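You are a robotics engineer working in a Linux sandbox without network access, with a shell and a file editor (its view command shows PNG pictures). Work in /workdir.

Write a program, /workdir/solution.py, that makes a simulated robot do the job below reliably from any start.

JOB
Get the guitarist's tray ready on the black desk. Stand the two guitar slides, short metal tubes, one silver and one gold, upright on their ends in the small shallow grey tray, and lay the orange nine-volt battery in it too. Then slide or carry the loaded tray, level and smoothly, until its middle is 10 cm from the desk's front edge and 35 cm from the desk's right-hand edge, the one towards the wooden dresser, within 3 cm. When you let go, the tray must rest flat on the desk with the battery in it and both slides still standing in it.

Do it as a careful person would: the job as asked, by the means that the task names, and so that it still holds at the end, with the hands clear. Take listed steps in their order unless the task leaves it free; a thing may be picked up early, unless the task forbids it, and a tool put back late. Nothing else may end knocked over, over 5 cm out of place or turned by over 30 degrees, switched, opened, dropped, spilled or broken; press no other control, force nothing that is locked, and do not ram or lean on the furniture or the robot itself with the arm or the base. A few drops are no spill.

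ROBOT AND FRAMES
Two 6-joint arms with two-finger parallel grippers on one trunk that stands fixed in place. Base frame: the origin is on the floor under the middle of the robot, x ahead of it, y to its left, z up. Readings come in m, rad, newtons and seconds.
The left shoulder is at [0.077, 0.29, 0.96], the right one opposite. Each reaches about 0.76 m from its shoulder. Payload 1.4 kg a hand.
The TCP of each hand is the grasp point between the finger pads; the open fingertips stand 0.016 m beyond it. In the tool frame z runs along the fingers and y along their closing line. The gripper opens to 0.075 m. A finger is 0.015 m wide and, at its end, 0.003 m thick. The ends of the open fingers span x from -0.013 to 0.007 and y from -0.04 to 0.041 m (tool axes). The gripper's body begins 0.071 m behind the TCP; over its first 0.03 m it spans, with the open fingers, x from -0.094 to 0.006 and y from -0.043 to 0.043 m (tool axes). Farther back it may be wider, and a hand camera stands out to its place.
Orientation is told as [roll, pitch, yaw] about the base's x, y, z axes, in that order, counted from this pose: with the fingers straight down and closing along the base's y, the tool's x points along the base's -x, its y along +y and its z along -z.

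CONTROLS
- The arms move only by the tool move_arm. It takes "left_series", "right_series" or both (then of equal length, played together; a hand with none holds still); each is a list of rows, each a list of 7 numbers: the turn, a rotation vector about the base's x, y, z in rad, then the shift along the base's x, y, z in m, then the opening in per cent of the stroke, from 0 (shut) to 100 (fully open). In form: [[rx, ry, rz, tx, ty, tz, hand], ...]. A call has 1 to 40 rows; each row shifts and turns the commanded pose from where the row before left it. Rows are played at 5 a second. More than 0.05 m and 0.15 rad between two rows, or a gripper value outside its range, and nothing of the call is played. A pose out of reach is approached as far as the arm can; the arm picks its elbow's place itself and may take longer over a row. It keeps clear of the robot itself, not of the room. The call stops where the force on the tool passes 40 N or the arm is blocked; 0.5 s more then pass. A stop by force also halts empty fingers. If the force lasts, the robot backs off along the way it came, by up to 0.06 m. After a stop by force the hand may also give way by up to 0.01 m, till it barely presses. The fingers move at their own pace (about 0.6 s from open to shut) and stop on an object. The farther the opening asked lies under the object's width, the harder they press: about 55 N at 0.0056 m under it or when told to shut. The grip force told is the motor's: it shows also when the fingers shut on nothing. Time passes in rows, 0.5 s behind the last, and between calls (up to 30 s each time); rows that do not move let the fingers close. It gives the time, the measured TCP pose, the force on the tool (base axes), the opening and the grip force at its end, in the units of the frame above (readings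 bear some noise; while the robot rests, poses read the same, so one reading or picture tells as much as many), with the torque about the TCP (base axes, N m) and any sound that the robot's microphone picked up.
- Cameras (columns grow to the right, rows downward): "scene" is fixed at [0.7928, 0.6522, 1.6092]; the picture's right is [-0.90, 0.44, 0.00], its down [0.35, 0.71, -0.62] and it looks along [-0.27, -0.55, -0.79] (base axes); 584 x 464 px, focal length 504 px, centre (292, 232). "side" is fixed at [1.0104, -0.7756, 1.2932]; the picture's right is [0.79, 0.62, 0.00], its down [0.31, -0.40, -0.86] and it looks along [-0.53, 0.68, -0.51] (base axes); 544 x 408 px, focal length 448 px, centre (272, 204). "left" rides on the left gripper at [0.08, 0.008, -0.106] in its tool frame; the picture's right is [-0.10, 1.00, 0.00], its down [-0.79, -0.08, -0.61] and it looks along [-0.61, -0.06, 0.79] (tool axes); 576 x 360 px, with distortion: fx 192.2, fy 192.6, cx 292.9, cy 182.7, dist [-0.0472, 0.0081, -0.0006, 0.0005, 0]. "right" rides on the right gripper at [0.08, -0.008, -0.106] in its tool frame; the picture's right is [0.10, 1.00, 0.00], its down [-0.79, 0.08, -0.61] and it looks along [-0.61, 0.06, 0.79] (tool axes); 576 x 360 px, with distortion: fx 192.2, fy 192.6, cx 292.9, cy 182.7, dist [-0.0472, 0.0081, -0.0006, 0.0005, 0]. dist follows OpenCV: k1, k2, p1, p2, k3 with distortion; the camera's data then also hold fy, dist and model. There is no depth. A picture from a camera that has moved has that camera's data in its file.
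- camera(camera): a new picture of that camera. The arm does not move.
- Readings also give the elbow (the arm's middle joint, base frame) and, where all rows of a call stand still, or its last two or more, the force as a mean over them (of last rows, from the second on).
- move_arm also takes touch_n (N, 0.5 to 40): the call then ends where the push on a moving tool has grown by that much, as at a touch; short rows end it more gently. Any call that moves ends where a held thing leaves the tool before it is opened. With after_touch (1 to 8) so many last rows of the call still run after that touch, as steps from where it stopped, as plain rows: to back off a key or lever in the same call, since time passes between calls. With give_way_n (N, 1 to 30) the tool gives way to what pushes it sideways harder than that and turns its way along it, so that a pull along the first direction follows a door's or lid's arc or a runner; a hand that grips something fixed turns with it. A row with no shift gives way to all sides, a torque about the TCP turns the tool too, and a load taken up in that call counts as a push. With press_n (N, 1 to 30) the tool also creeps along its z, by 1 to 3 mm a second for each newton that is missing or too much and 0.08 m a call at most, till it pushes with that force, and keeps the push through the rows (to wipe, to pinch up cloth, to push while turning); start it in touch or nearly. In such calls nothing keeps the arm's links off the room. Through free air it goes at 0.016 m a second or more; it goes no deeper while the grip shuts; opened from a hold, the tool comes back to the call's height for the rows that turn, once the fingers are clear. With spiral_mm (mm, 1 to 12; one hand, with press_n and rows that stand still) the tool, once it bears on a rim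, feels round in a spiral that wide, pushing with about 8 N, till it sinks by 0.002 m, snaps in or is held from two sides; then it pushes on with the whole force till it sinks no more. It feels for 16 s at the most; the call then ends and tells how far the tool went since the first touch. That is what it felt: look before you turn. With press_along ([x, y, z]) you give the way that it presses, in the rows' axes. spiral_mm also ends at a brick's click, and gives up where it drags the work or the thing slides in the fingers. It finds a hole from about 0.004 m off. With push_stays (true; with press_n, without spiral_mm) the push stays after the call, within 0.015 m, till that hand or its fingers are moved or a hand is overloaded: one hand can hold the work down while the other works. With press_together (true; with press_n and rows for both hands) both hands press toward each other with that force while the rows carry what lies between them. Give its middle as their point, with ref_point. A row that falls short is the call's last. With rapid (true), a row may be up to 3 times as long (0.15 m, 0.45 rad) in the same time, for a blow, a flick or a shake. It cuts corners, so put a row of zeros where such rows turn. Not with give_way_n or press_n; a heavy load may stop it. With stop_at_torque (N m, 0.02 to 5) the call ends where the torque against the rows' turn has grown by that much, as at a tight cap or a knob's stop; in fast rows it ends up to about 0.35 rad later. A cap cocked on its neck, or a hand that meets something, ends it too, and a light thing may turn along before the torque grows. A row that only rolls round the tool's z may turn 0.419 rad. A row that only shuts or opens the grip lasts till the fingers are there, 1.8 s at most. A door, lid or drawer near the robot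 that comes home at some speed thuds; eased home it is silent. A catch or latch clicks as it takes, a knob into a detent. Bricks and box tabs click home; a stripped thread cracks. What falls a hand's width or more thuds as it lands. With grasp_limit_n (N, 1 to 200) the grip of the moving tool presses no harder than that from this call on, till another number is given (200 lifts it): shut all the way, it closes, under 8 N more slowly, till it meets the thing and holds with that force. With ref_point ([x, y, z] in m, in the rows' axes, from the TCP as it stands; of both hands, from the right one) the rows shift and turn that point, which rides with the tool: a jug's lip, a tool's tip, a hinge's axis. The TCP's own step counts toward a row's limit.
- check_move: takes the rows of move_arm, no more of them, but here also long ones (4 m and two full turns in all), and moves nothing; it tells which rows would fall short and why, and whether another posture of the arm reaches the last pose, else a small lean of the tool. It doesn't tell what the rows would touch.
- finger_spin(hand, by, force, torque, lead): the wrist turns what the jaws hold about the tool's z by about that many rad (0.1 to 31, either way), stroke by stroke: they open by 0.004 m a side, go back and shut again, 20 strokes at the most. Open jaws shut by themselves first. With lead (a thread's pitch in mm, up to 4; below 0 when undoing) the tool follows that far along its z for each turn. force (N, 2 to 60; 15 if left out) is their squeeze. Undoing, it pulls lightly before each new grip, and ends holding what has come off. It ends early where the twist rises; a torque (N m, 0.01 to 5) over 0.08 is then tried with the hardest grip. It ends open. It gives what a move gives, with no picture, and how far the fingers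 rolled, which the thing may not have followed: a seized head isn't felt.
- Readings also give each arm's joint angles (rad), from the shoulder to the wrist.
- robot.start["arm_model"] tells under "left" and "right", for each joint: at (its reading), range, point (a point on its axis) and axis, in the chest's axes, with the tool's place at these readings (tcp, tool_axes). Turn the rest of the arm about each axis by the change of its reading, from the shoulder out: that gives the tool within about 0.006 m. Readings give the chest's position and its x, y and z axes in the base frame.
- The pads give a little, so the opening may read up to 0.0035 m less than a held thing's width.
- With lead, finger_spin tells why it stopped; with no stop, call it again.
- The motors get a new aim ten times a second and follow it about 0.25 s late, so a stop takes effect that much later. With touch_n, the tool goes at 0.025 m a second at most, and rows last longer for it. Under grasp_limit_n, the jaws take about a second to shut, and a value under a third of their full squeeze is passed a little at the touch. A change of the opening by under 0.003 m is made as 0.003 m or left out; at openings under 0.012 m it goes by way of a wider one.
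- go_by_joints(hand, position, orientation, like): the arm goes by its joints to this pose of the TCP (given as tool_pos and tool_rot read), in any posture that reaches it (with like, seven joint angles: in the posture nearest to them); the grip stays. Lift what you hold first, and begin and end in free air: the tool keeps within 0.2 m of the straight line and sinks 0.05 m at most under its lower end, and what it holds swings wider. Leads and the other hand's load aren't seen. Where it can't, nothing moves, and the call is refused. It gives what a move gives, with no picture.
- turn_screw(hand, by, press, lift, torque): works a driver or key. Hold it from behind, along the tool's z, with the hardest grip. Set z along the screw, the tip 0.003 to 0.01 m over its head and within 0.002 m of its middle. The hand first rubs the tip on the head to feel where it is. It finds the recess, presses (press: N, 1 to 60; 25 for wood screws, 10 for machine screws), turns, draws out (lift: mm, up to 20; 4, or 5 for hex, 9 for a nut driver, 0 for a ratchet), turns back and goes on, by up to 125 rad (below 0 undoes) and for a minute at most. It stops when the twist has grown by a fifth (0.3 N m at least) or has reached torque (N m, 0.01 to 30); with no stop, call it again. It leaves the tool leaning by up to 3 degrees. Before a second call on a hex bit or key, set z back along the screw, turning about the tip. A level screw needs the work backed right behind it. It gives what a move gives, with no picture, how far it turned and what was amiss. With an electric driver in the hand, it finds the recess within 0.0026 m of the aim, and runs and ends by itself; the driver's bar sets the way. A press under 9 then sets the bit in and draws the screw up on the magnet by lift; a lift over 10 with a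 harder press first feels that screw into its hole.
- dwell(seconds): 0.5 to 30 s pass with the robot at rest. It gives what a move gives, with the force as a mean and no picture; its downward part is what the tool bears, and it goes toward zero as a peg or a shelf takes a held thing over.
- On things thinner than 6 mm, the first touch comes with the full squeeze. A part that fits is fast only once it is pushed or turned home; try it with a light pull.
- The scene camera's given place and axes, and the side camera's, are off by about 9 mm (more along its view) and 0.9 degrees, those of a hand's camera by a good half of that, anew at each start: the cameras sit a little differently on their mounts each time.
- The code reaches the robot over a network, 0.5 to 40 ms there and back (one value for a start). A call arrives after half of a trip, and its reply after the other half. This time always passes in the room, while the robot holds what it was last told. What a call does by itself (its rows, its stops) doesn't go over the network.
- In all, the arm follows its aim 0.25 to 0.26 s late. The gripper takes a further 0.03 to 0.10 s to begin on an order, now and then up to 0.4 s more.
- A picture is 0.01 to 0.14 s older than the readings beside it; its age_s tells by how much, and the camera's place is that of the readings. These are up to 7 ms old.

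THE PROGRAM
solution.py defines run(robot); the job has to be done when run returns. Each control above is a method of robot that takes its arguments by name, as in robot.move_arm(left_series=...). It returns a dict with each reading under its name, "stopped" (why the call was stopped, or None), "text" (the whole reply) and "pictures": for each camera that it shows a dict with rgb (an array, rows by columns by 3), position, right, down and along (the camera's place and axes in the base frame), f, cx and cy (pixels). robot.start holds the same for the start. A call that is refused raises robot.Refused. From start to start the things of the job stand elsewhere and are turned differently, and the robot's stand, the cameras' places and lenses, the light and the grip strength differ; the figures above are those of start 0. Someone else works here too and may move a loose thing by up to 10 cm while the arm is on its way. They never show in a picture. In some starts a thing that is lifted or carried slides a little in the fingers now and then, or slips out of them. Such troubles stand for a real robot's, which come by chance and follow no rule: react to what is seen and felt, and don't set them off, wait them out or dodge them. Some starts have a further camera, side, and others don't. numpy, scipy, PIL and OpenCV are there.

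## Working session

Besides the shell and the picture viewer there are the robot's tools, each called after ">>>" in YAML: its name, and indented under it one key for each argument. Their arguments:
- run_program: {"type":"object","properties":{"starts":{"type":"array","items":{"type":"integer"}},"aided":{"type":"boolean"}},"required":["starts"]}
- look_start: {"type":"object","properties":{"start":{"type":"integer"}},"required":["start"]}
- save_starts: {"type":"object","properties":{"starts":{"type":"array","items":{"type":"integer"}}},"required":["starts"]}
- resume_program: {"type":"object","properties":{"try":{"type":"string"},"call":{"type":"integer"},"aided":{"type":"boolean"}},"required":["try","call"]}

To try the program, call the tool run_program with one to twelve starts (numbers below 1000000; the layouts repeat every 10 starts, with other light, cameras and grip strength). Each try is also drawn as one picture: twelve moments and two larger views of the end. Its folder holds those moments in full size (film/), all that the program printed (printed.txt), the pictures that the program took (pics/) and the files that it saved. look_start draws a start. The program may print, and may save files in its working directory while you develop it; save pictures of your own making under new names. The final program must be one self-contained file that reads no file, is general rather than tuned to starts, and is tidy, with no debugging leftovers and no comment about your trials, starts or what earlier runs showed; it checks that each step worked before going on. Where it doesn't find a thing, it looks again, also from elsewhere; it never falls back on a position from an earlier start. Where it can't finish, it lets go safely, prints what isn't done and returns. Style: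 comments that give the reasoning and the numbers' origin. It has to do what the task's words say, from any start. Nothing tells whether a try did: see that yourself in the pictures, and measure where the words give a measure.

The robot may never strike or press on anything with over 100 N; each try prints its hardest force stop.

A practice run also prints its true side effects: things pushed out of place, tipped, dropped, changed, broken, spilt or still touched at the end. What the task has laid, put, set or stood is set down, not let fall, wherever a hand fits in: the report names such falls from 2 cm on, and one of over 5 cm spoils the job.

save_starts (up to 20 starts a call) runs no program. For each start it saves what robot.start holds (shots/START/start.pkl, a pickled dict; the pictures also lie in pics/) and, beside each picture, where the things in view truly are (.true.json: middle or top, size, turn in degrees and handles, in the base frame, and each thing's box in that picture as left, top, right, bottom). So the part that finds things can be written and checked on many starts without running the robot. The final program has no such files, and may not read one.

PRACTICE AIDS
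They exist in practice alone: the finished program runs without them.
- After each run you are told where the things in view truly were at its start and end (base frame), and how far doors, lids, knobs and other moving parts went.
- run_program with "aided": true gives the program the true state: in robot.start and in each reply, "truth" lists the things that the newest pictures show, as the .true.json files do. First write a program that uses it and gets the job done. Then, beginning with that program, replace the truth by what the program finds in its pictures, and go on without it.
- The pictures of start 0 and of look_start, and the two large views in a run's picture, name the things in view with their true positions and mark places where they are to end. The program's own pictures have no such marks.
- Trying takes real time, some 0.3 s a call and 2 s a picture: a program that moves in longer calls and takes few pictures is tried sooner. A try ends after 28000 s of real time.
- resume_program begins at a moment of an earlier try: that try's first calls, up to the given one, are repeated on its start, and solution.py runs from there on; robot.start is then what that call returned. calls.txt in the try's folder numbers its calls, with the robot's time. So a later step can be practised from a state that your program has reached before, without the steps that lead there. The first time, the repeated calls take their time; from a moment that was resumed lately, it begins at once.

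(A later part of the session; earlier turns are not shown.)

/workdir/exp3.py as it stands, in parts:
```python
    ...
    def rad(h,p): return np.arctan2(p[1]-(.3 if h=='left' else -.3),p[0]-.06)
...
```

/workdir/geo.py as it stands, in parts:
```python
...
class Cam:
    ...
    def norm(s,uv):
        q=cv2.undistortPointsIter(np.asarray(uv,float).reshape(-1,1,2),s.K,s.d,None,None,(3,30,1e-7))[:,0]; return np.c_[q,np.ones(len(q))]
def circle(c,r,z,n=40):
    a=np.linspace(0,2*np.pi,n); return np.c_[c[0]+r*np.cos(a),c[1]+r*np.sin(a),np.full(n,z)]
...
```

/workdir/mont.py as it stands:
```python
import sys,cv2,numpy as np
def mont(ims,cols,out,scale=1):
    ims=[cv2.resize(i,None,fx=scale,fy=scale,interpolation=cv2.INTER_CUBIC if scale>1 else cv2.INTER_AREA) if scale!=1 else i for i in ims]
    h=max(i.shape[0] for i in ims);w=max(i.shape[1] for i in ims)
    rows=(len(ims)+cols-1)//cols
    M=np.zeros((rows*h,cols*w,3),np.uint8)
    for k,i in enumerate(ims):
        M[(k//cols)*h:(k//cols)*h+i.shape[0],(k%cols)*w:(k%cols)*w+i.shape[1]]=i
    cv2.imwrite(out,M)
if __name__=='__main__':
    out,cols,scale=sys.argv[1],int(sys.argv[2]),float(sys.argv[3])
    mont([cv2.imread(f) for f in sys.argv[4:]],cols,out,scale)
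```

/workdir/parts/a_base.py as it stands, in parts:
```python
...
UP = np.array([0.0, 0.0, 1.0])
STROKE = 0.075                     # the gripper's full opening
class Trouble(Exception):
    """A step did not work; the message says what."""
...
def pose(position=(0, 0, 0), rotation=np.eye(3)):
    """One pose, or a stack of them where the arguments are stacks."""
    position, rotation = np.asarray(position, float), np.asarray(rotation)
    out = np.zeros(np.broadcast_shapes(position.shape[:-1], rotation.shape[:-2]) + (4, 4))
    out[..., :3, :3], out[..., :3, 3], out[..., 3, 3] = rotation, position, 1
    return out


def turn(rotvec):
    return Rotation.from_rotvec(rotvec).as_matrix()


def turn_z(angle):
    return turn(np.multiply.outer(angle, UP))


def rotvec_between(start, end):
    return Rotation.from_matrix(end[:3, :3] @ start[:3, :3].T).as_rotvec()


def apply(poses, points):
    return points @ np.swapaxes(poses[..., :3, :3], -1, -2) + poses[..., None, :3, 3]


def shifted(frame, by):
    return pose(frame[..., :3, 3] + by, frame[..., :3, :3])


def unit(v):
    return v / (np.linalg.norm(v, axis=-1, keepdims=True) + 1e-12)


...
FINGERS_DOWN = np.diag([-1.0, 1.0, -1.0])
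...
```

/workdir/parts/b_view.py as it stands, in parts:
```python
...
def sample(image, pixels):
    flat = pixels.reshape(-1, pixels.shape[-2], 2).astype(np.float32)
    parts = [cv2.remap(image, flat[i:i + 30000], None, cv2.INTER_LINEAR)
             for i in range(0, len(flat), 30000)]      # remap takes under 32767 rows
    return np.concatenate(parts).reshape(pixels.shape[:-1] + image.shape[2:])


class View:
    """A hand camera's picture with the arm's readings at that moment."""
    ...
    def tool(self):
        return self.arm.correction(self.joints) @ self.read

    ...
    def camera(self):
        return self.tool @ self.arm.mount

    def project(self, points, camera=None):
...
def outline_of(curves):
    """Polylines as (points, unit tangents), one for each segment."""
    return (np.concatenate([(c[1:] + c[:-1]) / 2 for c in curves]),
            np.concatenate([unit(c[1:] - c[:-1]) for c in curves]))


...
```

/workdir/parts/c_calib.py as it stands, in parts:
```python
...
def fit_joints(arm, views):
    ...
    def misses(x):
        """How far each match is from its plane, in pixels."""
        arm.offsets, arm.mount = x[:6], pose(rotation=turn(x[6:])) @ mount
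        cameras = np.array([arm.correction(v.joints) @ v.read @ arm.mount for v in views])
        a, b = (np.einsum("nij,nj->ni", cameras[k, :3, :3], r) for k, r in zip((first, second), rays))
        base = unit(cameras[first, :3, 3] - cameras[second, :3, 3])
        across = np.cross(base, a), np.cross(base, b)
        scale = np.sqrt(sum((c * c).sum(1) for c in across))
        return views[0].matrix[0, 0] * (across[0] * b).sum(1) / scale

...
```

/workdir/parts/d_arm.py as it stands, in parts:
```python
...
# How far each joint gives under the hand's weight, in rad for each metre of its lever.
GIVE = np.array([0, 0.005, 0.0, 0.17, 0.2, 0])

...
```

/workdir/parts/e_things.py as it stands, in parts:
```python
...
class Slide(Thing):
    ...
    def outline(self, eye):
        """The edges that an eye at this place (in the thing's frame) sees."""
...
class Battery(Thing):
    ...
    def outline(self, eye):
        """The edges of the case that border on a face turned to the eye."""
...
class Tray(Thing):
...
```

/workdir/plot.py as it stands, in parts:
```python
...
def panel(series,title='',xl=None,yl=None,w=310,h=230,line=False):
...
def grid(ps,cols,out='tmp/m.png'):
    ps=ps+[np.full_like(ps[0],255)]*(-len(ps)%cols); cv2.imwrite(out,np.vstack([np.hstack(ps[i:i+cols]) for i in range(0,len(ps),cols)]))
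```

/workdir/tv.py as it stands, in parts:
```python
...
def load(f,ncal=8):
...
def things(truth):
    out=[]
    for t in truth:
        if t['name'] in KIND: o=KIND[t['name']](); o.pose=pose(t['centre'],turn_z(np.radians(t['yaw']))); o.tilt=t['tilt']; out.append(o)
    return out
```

```bash
cd /workdir; sed -i 's/GIVE = np.array(\[0, 0.005, 0.0, 0.17, 0.2, 0\])/GIVE = np.array([0, 0.017, -0.02, 0.15, 0.22, 0])/' parts/d_arm.py; python3 - <<'EOF'
from tv import *
GT=pickle.load(open('tmp/GT.pkl','rb')); ims=[]
for n in (3,1,7):
    f=f'runs/004_start{n}/log.pkl'; arms,VV,S=load(f); V=VV['left']+VV['right']; top=[t for t in S['truth'] if t['name']=='desk top'][0]['top']
    c=np.array([top[0]-.088,top[1]-.57,.76])
    for i in (2,len(VV['left'])+4,len(VV['left'])+7):
        v=V[i]; C=GT[f]['C'][i]; P=np.array([c+[a,0,0] for a in np.arange(0,.21,.02)]+[c+[0,a,0] for a in np.arange(0,.21,.02)]); px=v.project(P,C)
        k=5; im=cv2.resize((v.colour*17).clip(0,255).astype(np.uint8)[...,::-1],None,fx=k,fy=k,interpolation=cv2.INTER_CUBIC)
        for p in px: cv2.circle(im,tuple(((p+.5)*k).astype(int)),2,(0,255,0),-1)
        im=cv2.copyMakeBorder(im,300,300,300,300,0); x,y=(px[0]*k).astype(int).clip(0,[2880,1800])+300; ims.append(im[y-150:y+250,x-200:x+300][::-1,::-1])
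from mont import mont; mont(ims,3,'tmp/m.png')
EOF
```

```text
(no output)
```

View /workdir/tmp/m.png

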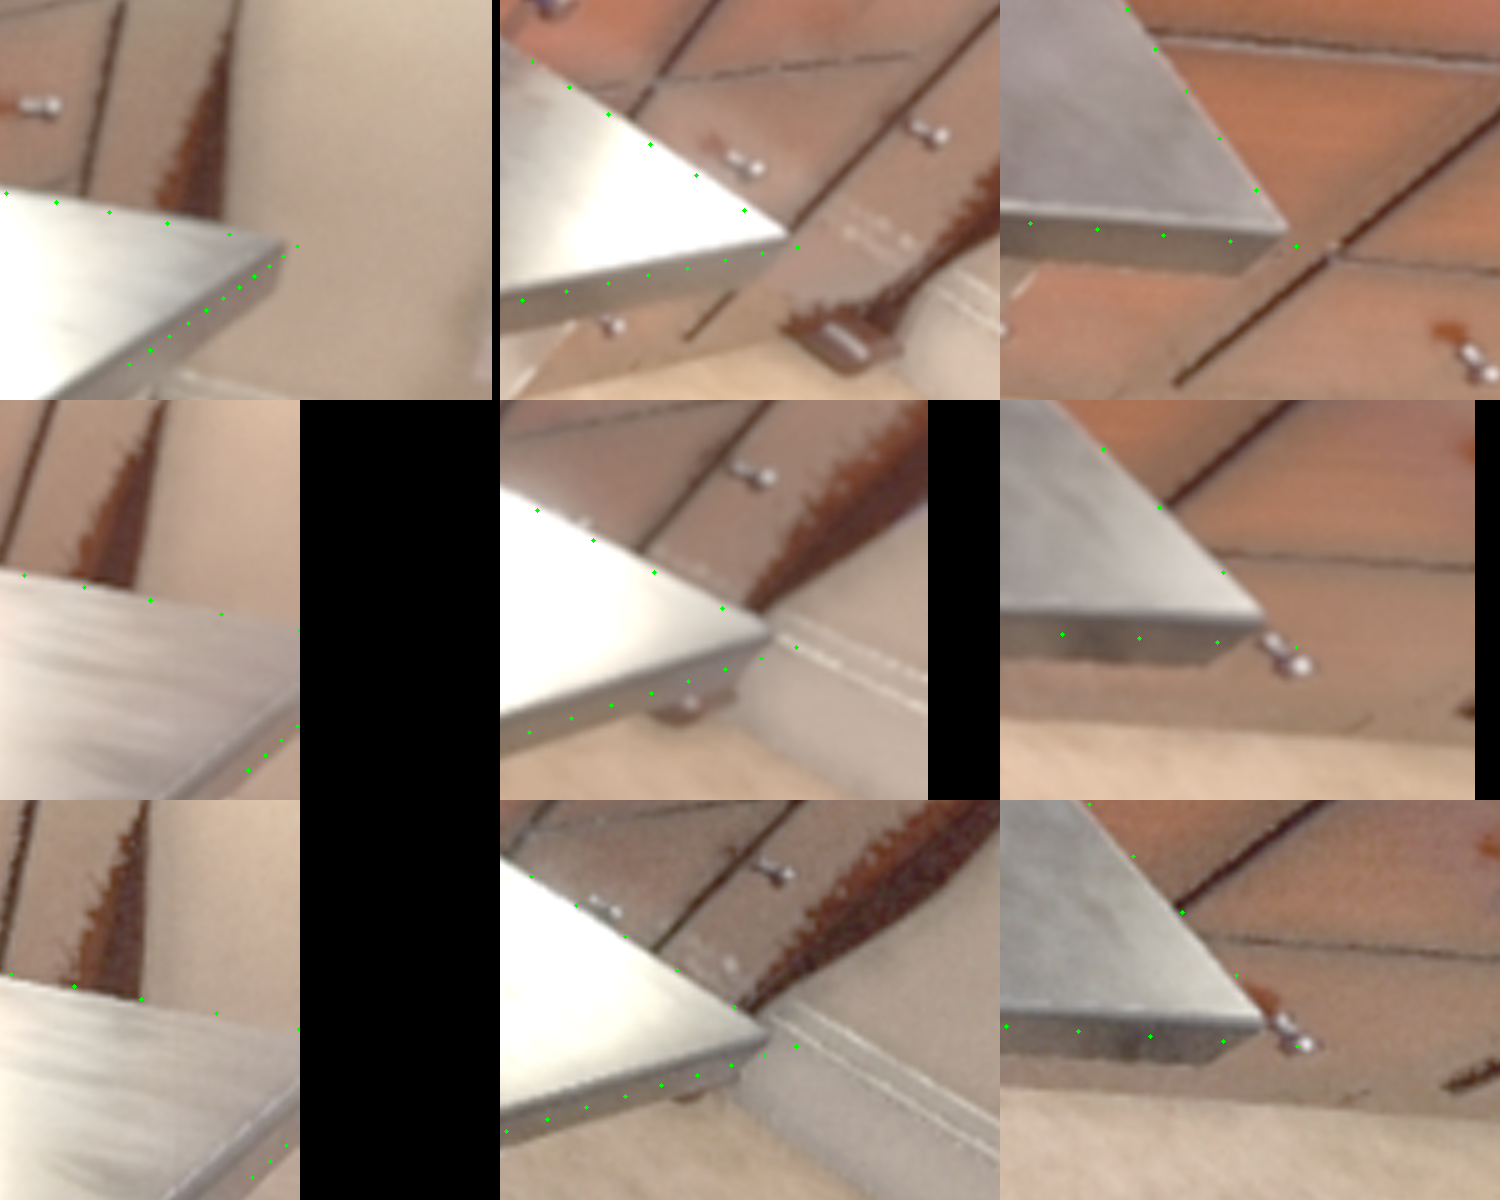

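View /workdir/start0/pics/000_side.png

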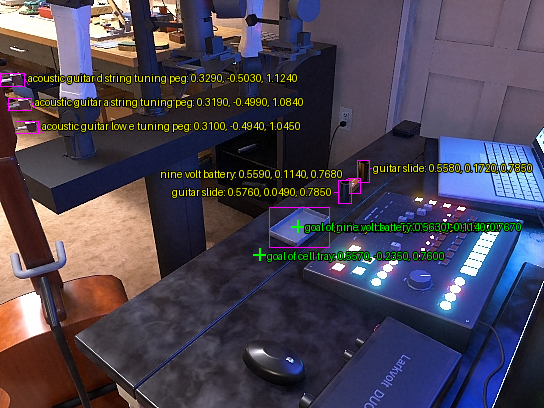

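```bash
cd /workdir; ls start0 start0/pics pics | head -40; python3 - <<'EOF'
from tv import *
GT=pickle.load(open('tmp/GT.pkl','rb'))
from plot import *
ps=[]
for n in (3,1,7,0):
    f=f'runs/004_start{n}/log.pkl'; arms,VV,S=load(f); V=VV['left']+VV['right']; top=[t for t in S['truth'] if t['name']=='desk top'][0]['top']; os.remove(f.replace('log','cal'))
    ser=[]; ser2=[]
    for i in [3,5,7]+[len(VV['left'])+k for k in (3,5,7)]:
        v=V[i]; C=GT[f]['C'][i]; d=np.arange(-.13,-.05,.0005); y=C[1,3]+np.arange(-.05,.05,.002)
        P=np.stack(np.broadcast_arrays(top[0]+d[:,None],y[None],.76),-1); ser.append((d*1e3,sample(v.colour,v.project(P,C)).mean((1,2))))
    ps.append(panel(ser,f'front edge profile {n}',w=460,h=300,line=True))
grid(ps,4)
EOF
```

```text
pics:

start0:
pics

start0/pics:
000_left.json
000_left.png
000_right.json
000_right.png
000_scene.json
000_scene.png
000_side.json
000_side.png
```

View /workdir/tmp/m.png

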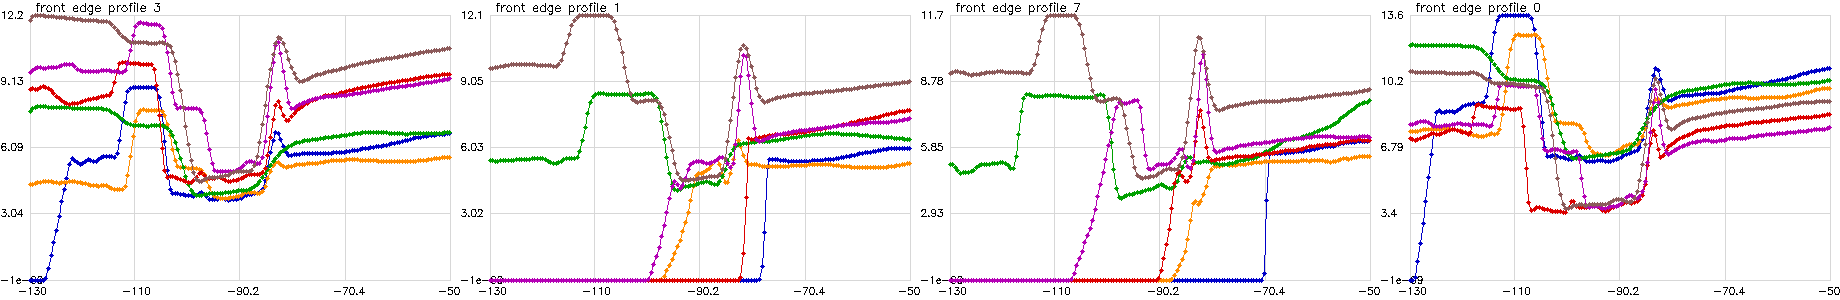

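```bash
cd /workdir; cat > viz.py <<'EOF'
import numpy as np,cv2
def overlay(v,items,k=3,box=None,gain=None,size=(200,130)):
    c=v.colour; im=(c*(gain or 255/np.percentile(c,97))).clip(0,255).astype(np.uint8)[...,::-1]
    im=cv2.resize(im,None,fx=k,fy=k,interpolation=cv2.INTER_CUBIC); cen=None
    for o,T,col in items:
        eye=np.linalg.inv(T)@v.camera[:,3]; P=o.outline(eye[:3])[0]; px=v.project(P@T[:3,:3].T+T[:3,3])
        if cen is None: cen=(px.max(0)+px.min(0))/2
        for p in px: cv2.circle(im,tuple(((p+.5)*k).astype(int).clip(-9999,9999).tolist()),1,col,-1)
    if box is not False:
        w,h=size; x,y=np.clip(cen if box is None else box,[w/2,h/2],[576-w/2,360-h/2]); x=int((x-w/2)*k); y=int((y-h/2)*k); im=im[y:y+h*k,x:x+w*k]
    return np.ascontiguousarray(im[::-1,::-1])
EOF
python3 - <<'EOF'
from tv import *
from viz import *
from mont import mont
ims=[]
for n in (3,1,7):
    f=f'runs/004_start{n}/log.pkl'; arms,V,S=load(f)
    for v in (V['left'][13],V['right'][9]):
        T=things(v.truth); o=[t for t in T if t.name=='tray'][0]; p,s,vis=fit(o,[v],o.pose,[t for t in T if t is not o]); print(1e3*(p[:3,3]-o.place),'%.2f %.2f'%(s,vis))
        ims.append(overlay(v,[(o,p,(0,255,0))],4,size=(220,100)))
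mont(ims,2,'tmp/m.png')
EOF
```

```text
[-2.  -1.7 -2.9] 0.85 1.00
[-0.7 -1.6 -2.6] 0.99 0.97
[-5.9 -2.9 -3.5] 0.94 1.00
[-3.   1.1 -1.4] 1.00 0.98
[-4.5 -1.7 -1.5] 0.94 0.86
[-4.6  1.3 -0.8] 1.00 0.93
```

View /workdir/tmp/m.png

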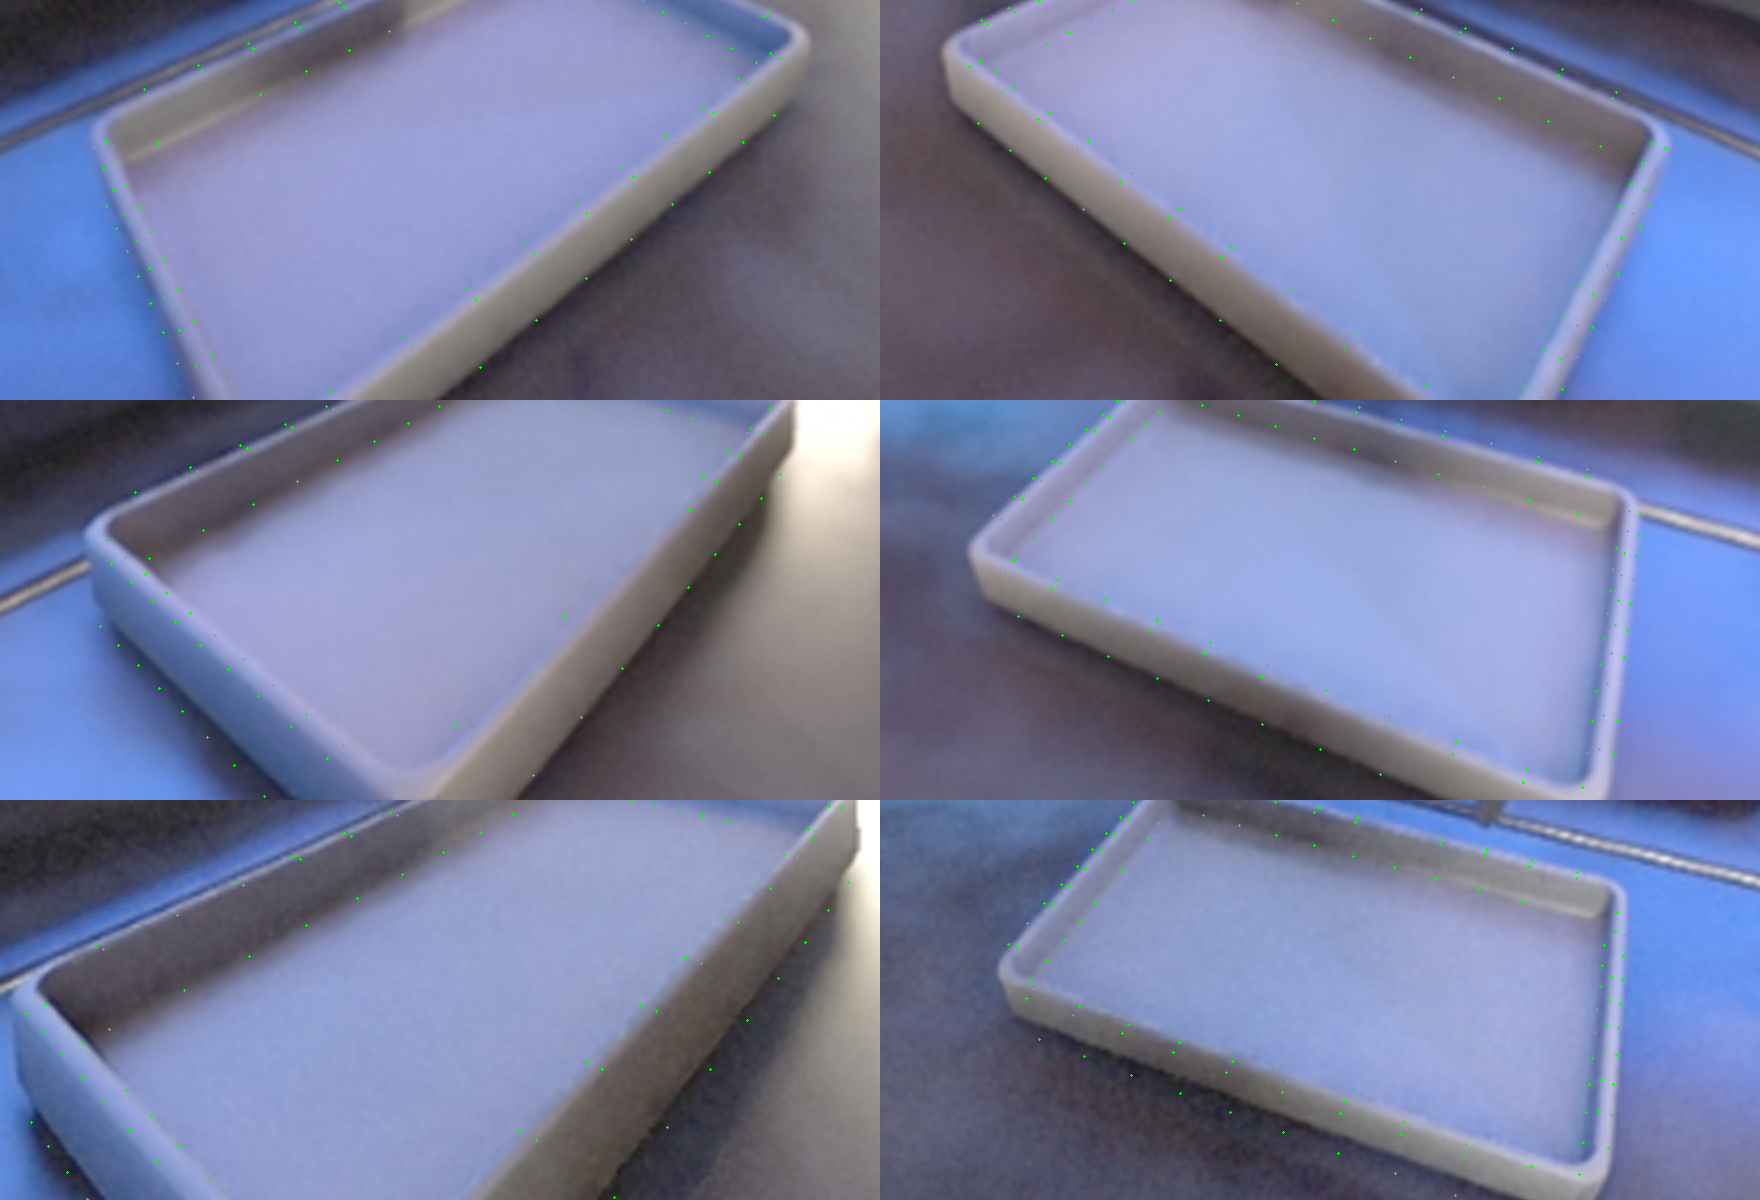

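```bash
cd /workdir; cat > t4.py <<'EOF'
import tv
from tv import *
if not os.path.exists('tmp/close.pkl'):
    GT=pickle.load(open('tmp/GT.pkl','rb')); D=[]
    for f,g in GT.items():
        arms,VV,S=load(f)
        for v,C in zip(VV['left']+VV['right'],g['C']):
            T=things(v.truth); v.free; v.tool; v.camera=C; v.arm=None
            for o in T:
                if np.linalg.norm(o.place-C[:3,3])<.21: D.append((v,o,[t for t in T if t is not o]))
    pickle.dump(D,open('tmp/close.pkl','wb'))
D=pickle.load(open('tmp/close.pkl','rb'))
def field(ch,s0,s1,fl):
    smooth = cv2.GaussianBlur(ch, (0, 0), s0)
    gx, gy = cv2.Sobel(smooth, -1, 1, 0), cv2.Sobel(smooth, -1, 0, 1)
    size = np.sqrt((gx * gx + gy * gy).sum(2))
    scale = size * (cv2.GaussianBlur(size, (0, 0), s1) + fl*np.median(size)) + 1e-6
    return np.dstack([(gx * gx - gy * gy).sum(2) / scale, (2 * gx * gy).sum(2) / scale])
def ev(label,name,**kw):
    rng=np.random.default_rng(0); E=[];Sc=[]
    for v,o,ot in D:
        if o.name!=name: continue
        p,s,vis=fit(o,[v],shifted(o.pose,rng.normal(0,.002,3)*[1,1,.5]),ot,**kw)
        if vis>.6 and s>.3:
            e=p[:3,3]-o.place; r=unit(o.place-v.camera[:3,3]); a=unit(np.cross(UP,r)); E.append([e@r,e@a,e@np.cross(r,a)]); Sc.append(s)
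    E=np.array(E)*1e3; print(label,name,len(E),'ray/side/up mean',E.mean(0),'sd',E.std(0),'max',np.abs(E).max(0),'sup',(100*np.percentile(Sc,[5,50])).round())
def setf(*a):
    for v,_,_ in D: v.edges=field(v.colour,*a); v.soft_edges=cv2.GaussianBlur(v.edges,(0,0),1.5)
if __name__=='__main__':
  for a in ((.7,2.5,1),(.7,6,1),(.7,6,4),(.7,12,3)):
    setf(*a)
    for n in('tray','slide','battery'): ev(a,n)
    ev('  tilt','tray',tilt=.01)
EOF
python3 t4.py
```

```text
(0.7, 2.5, 1) tray 31 ray/side/up mean [0.1 0.6 1.1] sd [2.5 3.4 3.8] max [ 9.3 18.8 19.1] sup [84. 96.]
(0.7, 2.5, 1) slide 59 ray/side/up mean [0.2 0.  0. ] sd [1.3 0.2 0.2] max [3.2 1.  0.6] sup [107. 125.]
(0.7, 2.5, 1) battery 11 ray/side/up mean [ 0.8 -0.4  0.2] sd [1.5 0.7 0.6] max [3.2 2.3 1.7] sup [115. 125.]
  tilt tray 31 ray/side/up mean [0.1 0.6 0.9] sd [2.7 3.4 3.9] max [ 9.4 18.8 19.1] sup [84. 98.]
(0.7, 6, 1) tray 31 ray/side/up mean [-0.1  1.   1.1] sd [2.6 4.9 3.9] max [ 9.5 20.5 19.1] sup [106. 122.]
(0.7, 6, 1) slide 59 ray/side/up mean [0.9 0.1 0.1] sd [1.6 0.3 0.2] max [4.9 0.9 0.8] sup [145. 172.]
(0.7, 6, 1) battery 11 ray/side/up mean [ 0.9 -0.4  0.2] sd [1.6 0.7 0.6] max [3.4 2.3 1.7] sup [148. 166.]
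  tilt tray 31 ray/side/up mean [-0.   0.5  0.9] sd [2.2 3.3 3.5] max [ 4.9 17.9 17.1] sup [101. 121.]
(0.7, 6, 4) tray 31 ray/side/up mean [-0.5  0.   0.9] sd [1.8 1.5 2.8] max [ 4.5  7.  12.5] sup [43. 73.]
(0.7, 6, 4) slide 59 ray/side/up mean [0.8 0.  0.1] sd [1.4 0.3 0.2] max [3.7 0.9 0.7] sup [ 90. 117.]
(0.7, 6, 4) battery 11 ray/side/up mean [ 0.9 -0.4  0.2] sd [1.5 0.7 0.6] max [3.1 2.3 1.7] sup [ 91. 101.]
  tilt tray 31 ray/side/up mean [-0.3 -0.   1. ] sd [1.8 1.5 2.8] max [ 4.5  7.  12.5] sup [44. 74.]
(0.7, 12, 3) tray 31 ray/side/up mean [-0.4  0.1  0.9] sd [1.9 1.5 2.8] max [ 5.1  7.  12.5] sup [56. 93.]
(0.7, 12, 3) slide 59 ray/side/up mean [0.9 0.  0.1] sd [1.6 0.3 0.2] max [4.4 0.9 0.7] sup [118. 155.]
(0.7, 12, 3) battery 11 ray/side/up mean [ 0.9 -0.4  0.1] sd [1.6 0.7 0.6] max [3.3 2.3 1.7] sup [117. 129.]
  tilt tray 31 ray/side/up mean [-0.3  0.1  0.9] sd [1.8 1.5 2.8] max [ 4.3  7.  12.6] sup [57. 95.]
```

```bash
cd /workdir; cat > t5.py <<'EOF'
from t4 import *
import t4,tv
def ev(label,**kw):
    rng=np.random.default_rng(0); E=[];Sc=[]
    for v,o,ot in D:
        if o.name!='tray': continue
        p,s,vis=fit(o,[v],shifted(o.pose,rng.normal(0,.002,3)*[1,1,.5]),ot,**kw)
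        e=p[:3,3]-o.place; r=unit(o.place-v.camera[:3,3]); a=unit(np.cross(UP,r)); E.append([e@r,e@a,e@np.cross(r,a)]); Sc.append(s)
    E=np.array(E)*1e3; m=np.median(E,0); print(label,'med',m,'p50',np.percentile(np.abs(E-m),50,0),'p85',np.percentile(np.abs(E-m),85,0),'sup',(100*np.percentile(Sc,[15,50])).round(),flush=True)
def mk(o_in,i_in,drop,floor,feet,bot=0):
    def outline(self, eye):
        half, curves = self.half, []
        for axis, sign in ((0, -1), (0, 1), (1, -1), (1, 1)):
            outside = sign * eye[axis] > half[axis]
            L=[(o_in,half[2]-drop),(i_in,half[2]-drop)]
            if outside and feet&1: L.append((0,bot-half[2]))
            if not outside and feet&2: L.append((i_in+.0003,floor-half[2]))
            for inset, z in L:
                ends = np.full((2, 3), z); ends[:, axis] = sign * (half[axis] - inset); ends[:, 1 - axis] = np.array([-1, 1]) * (half[1 - axis] - 0.007)
                curves.append(np.linspace(*ends, 11))
        return outline_of(curves)
    Tray.outline=outline
setf(*eval(sys.argv[1]))
for a in ((.4,2.6,.4,2,3),(.4,2.6,.4,2,0),(.4,2.6,.4,2,1),(.2,2.,.2,2,3),(.4,2.,.4,2,3),(0,2.,0,2,3),(.4,2.2,.2,3,3),(.4,2.2,.2,1.5,3),(.8,2.2,.2,2,3)):
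    mk(*[x/1e3 for x in a[:4]],a[4]); ev(a)
EOF
python3 t5.py "(.7,2.5,1)" > tmp/a.txt & python3 t5.py "(.7,10,3)" > tmp/b.txt; wait; cat tmp/a.txt; echo; cat tmp/b.txt
```

```text
(0.4, 2.6, 0.4, 2, 3) med [-0.3 -0.1  0. ] p50 [1.3 0.5 0.5] p85 [2.6 1.7 1.3] sup [87. 95.]
(0.4, 2.6, 0.4, 2, 0) med [-1.3 -0.1 -0.3] p50 [1.1 0.7 0.4] p85 [2.8 1.3 1.3] sup [ 91. 109.]
(0.4, 2.6, 0.4, 2, 1) med [-0.3 -0.1  0.1] p50 [1.5 0.5 0.4] p85 [2.7 1.7 1.2] sup [ 84. 102.]
(0.2, 2.0, 0.2, 2, 3) med [ 0.2 -0.4  0. ] p50 [1.3 0.7 0.4] p85 [2.6 1.7 1.4] sup [85. 98.]
(0.4, 2.0, 0.4, 2, 3) med [-0.1 -0.4  0.2] p50 [1.3 0.6 0.5] p85 [2.3 1.7 1.4] sup [85. 99.]
(0, 2.0, 0, 2, 3) med [ 0.4 -0.4 -0. ] p50 [1.4 0.7 0.6] p85 [2.5 1.7 1.2] sup [85. 97.]
(0.4, 2.2, 0.2, 3, 3) med [-0.1 -0.2 -0.2] p50 [1.2 0.5 0.5] p85 [2.8 1.6 1.1] sup [85. 98.]
(0.4, 2.2, 0.2, 1.5, 3) med [-0.2 -0.2 -0.2] p50 [1.3 0.7 0.4] p85 [2.6 1.6 1.4] sup [82. 97.]
(0.8, 2.2, 0.2, 2, 3) med [-0.7  0.1 -0.3] p50 [1.2 0.6 0.5] p85 [3.1 1.8 1.4] sup [ 85. 100.]

(0.4, 2.6, 0.4, 2, 3) med [-0.4 -0.2  0.1] p50 [1.1 0.6 0.3] p85 [2.4 1.4 1.1] sup [70. 90.]
(0.4, 2.6, 0.4, 2, 0) med [-1.4  0.1 -0.2] p50 [0.9 0.7 0.5] p85 [2.5 2.  1.4] sup [ 79. 109.]
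(0.4, 2.6, 0.4, 2, 1) med [-0.1 -0.1  0.2] p50 [1.1 0.6 0.4] p85 [2.1 1.7 1.1] sup [76. 98.]
(0.2, 2.0, 0.2, 2, 3) med [ 0.4 -0.3  0.1] p50 [1.4 0.5 0.4] p85 [2.3 1.6 1.1] sup [73. 94.]
(0.4, 2.0, 0.4, 2, 3) med [-0.3 -0.4  0.1] p50 [1.1 0.5 0.4] p85 [2.2 1.6 1. ] sup [74. 95.]
(0, 2.0, 0, 2, 3) med [ 0.2 -0.3 -0.1] p50 [1.5 0.6 0.5] p85 [2.6 1.5 1.2] sup [73. 94.]
(0.4, 2.2, 0.2, 3, 3) med [-0.5 -0.3 -0.2] p50 [1.1 0.5 0.4] p85 [2.4 1.6 1.1] sup [73. 92.]
(0.4, 2.2, 0.2, 1.5, 3) med [-0.3 -0.2 -0.2] p50 [1.3 0.5 0.5] p85 [2.4 1.5 1.2] sup [71. 93.]
(0.8, 2.2, 0.2, 2, 3) med [-0.8  0.1 -0.2] p50 [1.  0.5 0.5] p85 [2.7 1.3 1.1] sup [74. 95.]
```

```bash
cd /workdir; rm -f runs/004*/cal.pkl
cat > parts/d_arm.py <<'EOF'


# ---------------------------------------------------------------- the arms

# How far each joint gives under the hand's weight, in rad for each metre of its lever.
GIVE = np.array([0, 0.017, -0.02, 0.15, 0.22, 0])
# Friction keeps each joint this far (rad) behind its aim on its way down and on its way up.
LAG = np.array([[-0.002, -0.010, -0.012, -0.004, -0.005, -0.004],
                [0.002, 0.010, 0.004, 0.007, 0.005, 0.004]])
ROW_TIME = 0.2


class Arm:
    """One arm. `read` is the TCP's pose as the motors tell it, `tool` where it truly is."""

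    def __init__(self, robot, side):
        self.robot, self.side, self.sign = robot, side, 1 if side == "left" else -1
        model, chest = robot.start["arm_model"][side], np.array(robot.start["chest position"])
        self.real = [i for i, axis in enumerate(model["axis"]) if np.any(axis)]
        self.home, self.limits, self.points, self.axes = (
            np.array(model[key], float)[self.real] for key in ("at", "range", "point", "axis"))
        self.points, self.axes = self.points + chest, unit(self.axes)
        self.home_tool = frame(model["tcp"] + chest, model["tool_axes"])
        self.offsets = np.zeros(6)
        self.take(robot.start)
        self.aim, self.opening, self.load = self.read, self.width, None
        picture = robot.start["pictures"][side]
        self.mount = np.linalg.inv(self.read) @ frame(
            picture["position"], [picture[key] for key in ("right", "down", "along")])

    def take(self, reply):
        """Keep the readings of a reply."""
        axes = Rotation.from_euler("xyz", reply[self.side + "_tool_rot"]).as_matrix() @ FINGERS_DOWN
        self.read = pose(reply[self.side + "_tool_pos"], axes)
        self.joints = np.array(reply[self.side + "_joint angles"])[self.real]
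        self.width = reply[self.side + "_width"]

    def links(self, joints):
        """How each link has moved from its place in the arm's model."""
        out = [np.eye(4)]
        for rotation, point in zip(turn(self.axes * (joints - self.home)[:, None]), self.points):
            out.append(out[-1] @ pose(point - rotation @ point, rotation))
        return np.array(out[1:])

    def tool_at(self, joints):
        return self.links(joints)[-1] @ self.home_tool

    def sag(self, joints):
        links = self.links(joints)
        weight = apply(links[-1] @ self.home_tool, np.array([[-0.04, 0, -0.12]]))    # the gripper's middle
        levers = np.cross(weight - apply(links, self.points[:, None])[:, 0], -UP)
        return GIVE * np.einsum("ni,nij,nj->n", levers, links[:, :3, :3], self.axes)

    @property
    def drift(self):
        """The shift that the joints' offsets would give a hand pointing down, straight ahead.

        The readings put the fingertips right to some millimetres there, so it is taken off.
        """
        ahead = self.home * [0, 1, 1, 1, 1, 0]
        return (self.tool_at(ahead + self.offsets) - self.tool_at(ahead))[:3, 3]

    def true_pose(self, read, joints):
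        bent = shifted(self.tool_at(joints + self.offsets + self.sag(joints)), -self.drift)
        return bent @ np.linalg.inv(self.tool_at(joints)) @ read

    @property
    def tool(self):
        return self.true_pose(self.read, self.joints)

    def solve(self, tools):
        """Joint angles for a stack of poses, and how far (m) the arm is from being stretched.

        The first joint swings the arm's plane, the next three bend in it (points in the
        plane are complex numbers here) and the axes of the last two meet in the wrist.
        """
        def in_plane(points):
            return np.linalg.norm((points - self.points[0])[..., :2], axis=-1) + 1j * points[..., 2]

        wrist = self.points[5] + self.axes[5] * (self.axes[5] @ (self.points[4] - self.points[5]))
        upper, fore, hand = np.abs(np.diff(in_plane(np.array([*self.points[1:4], wrist]))))
        tools = np.concatenate([[self.home_tool], tools])
        wrists = apply(tools @ np.linalg.inv(self.home_tool), wrist[None])[:, 0]
        swing = np.arctan2(*(wrists - self.points[0]).T[1::-1])
        m = turn_z(-swing) @ tools[:, :3, :3] @ FINGERS_DOWN
        pitch = np.arctan2(m[:, 0, 2], m[:, 2, 2])
        span = in_plane(wrists) + 1j * hand * np.exp(-1j * pitch) - in_plane(self.points[1])
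        bend = np.arccos(np.clip((abs(span) ** 2 - upper ** 2 - fore ** 2) / (2 * upper * fore), -1, 0.98))
        lift = -np.angle(span * (upper + fore * np.exp(1j * bend)))
        angles = np.stack([swing * np.sign(self.axes[0, 2]), lift, bend, pitch - lift - bend,
                           -np.arcsin(m[:, 1, 2].clip(-1, 1)) * np.sign(self.axes[4, 0]),
                           np.arctan2(m[:, 1, 0], m[:, 1, 1]) * np.sign(self.axes[5, 2])], 1)
        return self.home + angles[1:] - angles[0], upper + fore - abs(span[1:])

    def reach(self, tools):
        """How much reach (m) is left at these true poses; a joint's limit counts 0.2 m a rad."""
        joints, slack = self.solve(shifted(tools, self.drift))
        joints = joints - self.offsets
        return np.minimum(slack, 0.2 * np.minimum(joints - self.limits[:, 0], self.limits[:, 1] - joints).min(1))

    def play(self, aims, **options):
        """Command these poses, one a row. Gives the reason if the call was stopped."""
        rows = [[*rotvec_between(a, b), *(b - a)[:3, 3], 100 * self.opening / STROKE]
                for a, b in zip([self.aim, *aims], aims)]
        reply = self.robot.move_arm(**{self.side + "_series": np.array(rows).tolist()}, **options)
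        self.take(reply)
        self.aim = self.read if reply["stopped"] else aims[-1]
        return reply["stopped"]

    def glide(self, goal, speed):
        """Move the true TCP along a straight line, easing in and out, and allow for the lag."""
        path = line(self.tool, goal, speed)
        joints = self.solve(shifted(path, self.drift))[0]
        joints -= [self.sag(q - self.offsets) for q in joints]
        now, aimed = self.solve([self.read, self.aim])[0]
        joints += now - joints[0]
        lag, aims = aimed - now, []
        for before, after in zip(joints, joints[1:]):
            step = after - before
            missing = np.where(step > 0, LAG[1], LAG[0]) - lag
            # A joint that turns round needs its lag at once; a larger one fades slowly.
            lag = lag + missing * np.minimum(abs(step) / np.where(missing * step > 0, 0.005, 0.06), 1)
            aims.append(self.tool_at(np.clip(after + lag, *self.limits.T)))
        for first in range(0, len(aims), 40):
            stopped = self.play(aims[first:first + 40])
            if stopped:
                raise Trouble(f"the {self.side} arm was stopped: {stopped}")

    def go(self, goal, speed=0.12, within=np.inf, tries=4):
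        """Glide to a true pose and correct till it is that near. Gives what is left to go."""
        for _ in range(tries):
            self.glide(goal, speed)
            left = (goal - self.tool)[:3, 3]
            if np.linalg.norm(left) < within:
                break
        return left

    def set_opening(self, opening, **options):
        self.opening = float(np.clip(opening, 0, STROKE))
        self.play([self.aim], **options)

    def look(self):
        return View(self, self.robot.camera(camera=self.side)["pictures"][self.side])


def line(start, goal, speed):
    """The poses of a straight move, one a row, from start to goal."""
    shift, rotvec = (goal - start)[:3, 3], rotvec_between(start, goal)
    # A turn of one rad takes as long as 0.35 m; at 0.12 m/s the rows stay within their limits.
    length = max(np.linalg.norm(shift), 0.35 * np.linalg.norm(rotvec))
    share = (1 - np.cos(np.linspace(0, np.pi, int(length / speed / ROW_TIME) + 3)))[:, None] / 2
    return pose(start[:3, 3] + share * shift, turn(share * rotvec) @ start[:3, :3])
EOF
python3 - <<'EOF'
s=open('/workdir/parts/a_base.py').read()
s=s.replace('''def turn(rotvec):''','''def frame(position, axes):
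    """A pose from its x, y and z axes, which may be rounded."""
    return pose(position, Rotation.from_matrix(np.transpose(axes)).as_matrix())


def turn(rotvec):''')
open('/workdir/parts/a_base.py','w').write(s)
s=open('/workdir/parts/b_view.py').read()
s=s.replace("self.arm.correction(self.joints) @ self.read","self.arm.true_pose(self.read, self.joints)")
open('/workdir/parts/b_view.py','w').write(s)
s=open('/workdir/parts/c_calib.py').read()
s=s.replace("arm.correction(v.joints) @ v.read @ arm.mount","arm.true_pose(v.read, v.joints) @ arm.mount")
open('/workdir/parts/c_calib.py','w').write(s)
EOF
cat > t6.py <<'EOF'
from tv import *
for n in (3,8):
    arms,V,S=load(f'runs/004_start{n}/log.pkl')
    for h,a in arms.items():
        e=np.array([np.r_[a.solve([v.read])[0][0]-v.joints,(a.tool_at(a.solve([v.read])[0][0])-v.read)[:3,3],rotvec_between(a.tool_at(a.solve([v.read])[0][0]),v.read),(a.tool_at(v.joints)-v.read)[:3,3]] for v in V[h]])*1e3
        print(h,e.mean(0),'\n    ',e.std(0))
EOF
python3 t6.py
```

```text
left [ 0.1  0.2  0.1 -0.2  0.3  0.4  0.   0.   0.1 -0.   0.  -0.  -0.   0.   0.2] 
     [0.5 0.7 1.3 0.9 0.9 0.9 0.  0.  0.  0.  0.  0.  0.3 0.2 0.5]
right [-0.3 -0.9  1.7 -0.8 -0.3 -0.3 -0.   0.  -0.  -0.  -0.  -0.   0.2  0.2  0.1] 
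     [0.5 0.9 1.1 0.9 1.1 0.8 0.  0.  0.  0.  0.  0.  0.3 0.2 0.5]
left [ 0.3 -0.4  0.5  0.  -0.5  0.3  0.   0.   0.  -0.   0.  -0.   0.2  0.1  0. ] 
     [0.8 0.7 0.9 0.9 1.  0.8 0.  0.  0.  0.  0.  0.  0.2 0.4 0.3]
right [-0.3  0.1  0.1  0.1 -0.2 -0.3  0.   0.  -0.  -0.  -0.  -0.   0.   0.1  0. ] 
     [0.5 1.1 1.4 0.9 1.  1.1 0.  0.  0.  0.  0.  0.  0.2 0.2 0.4]
```

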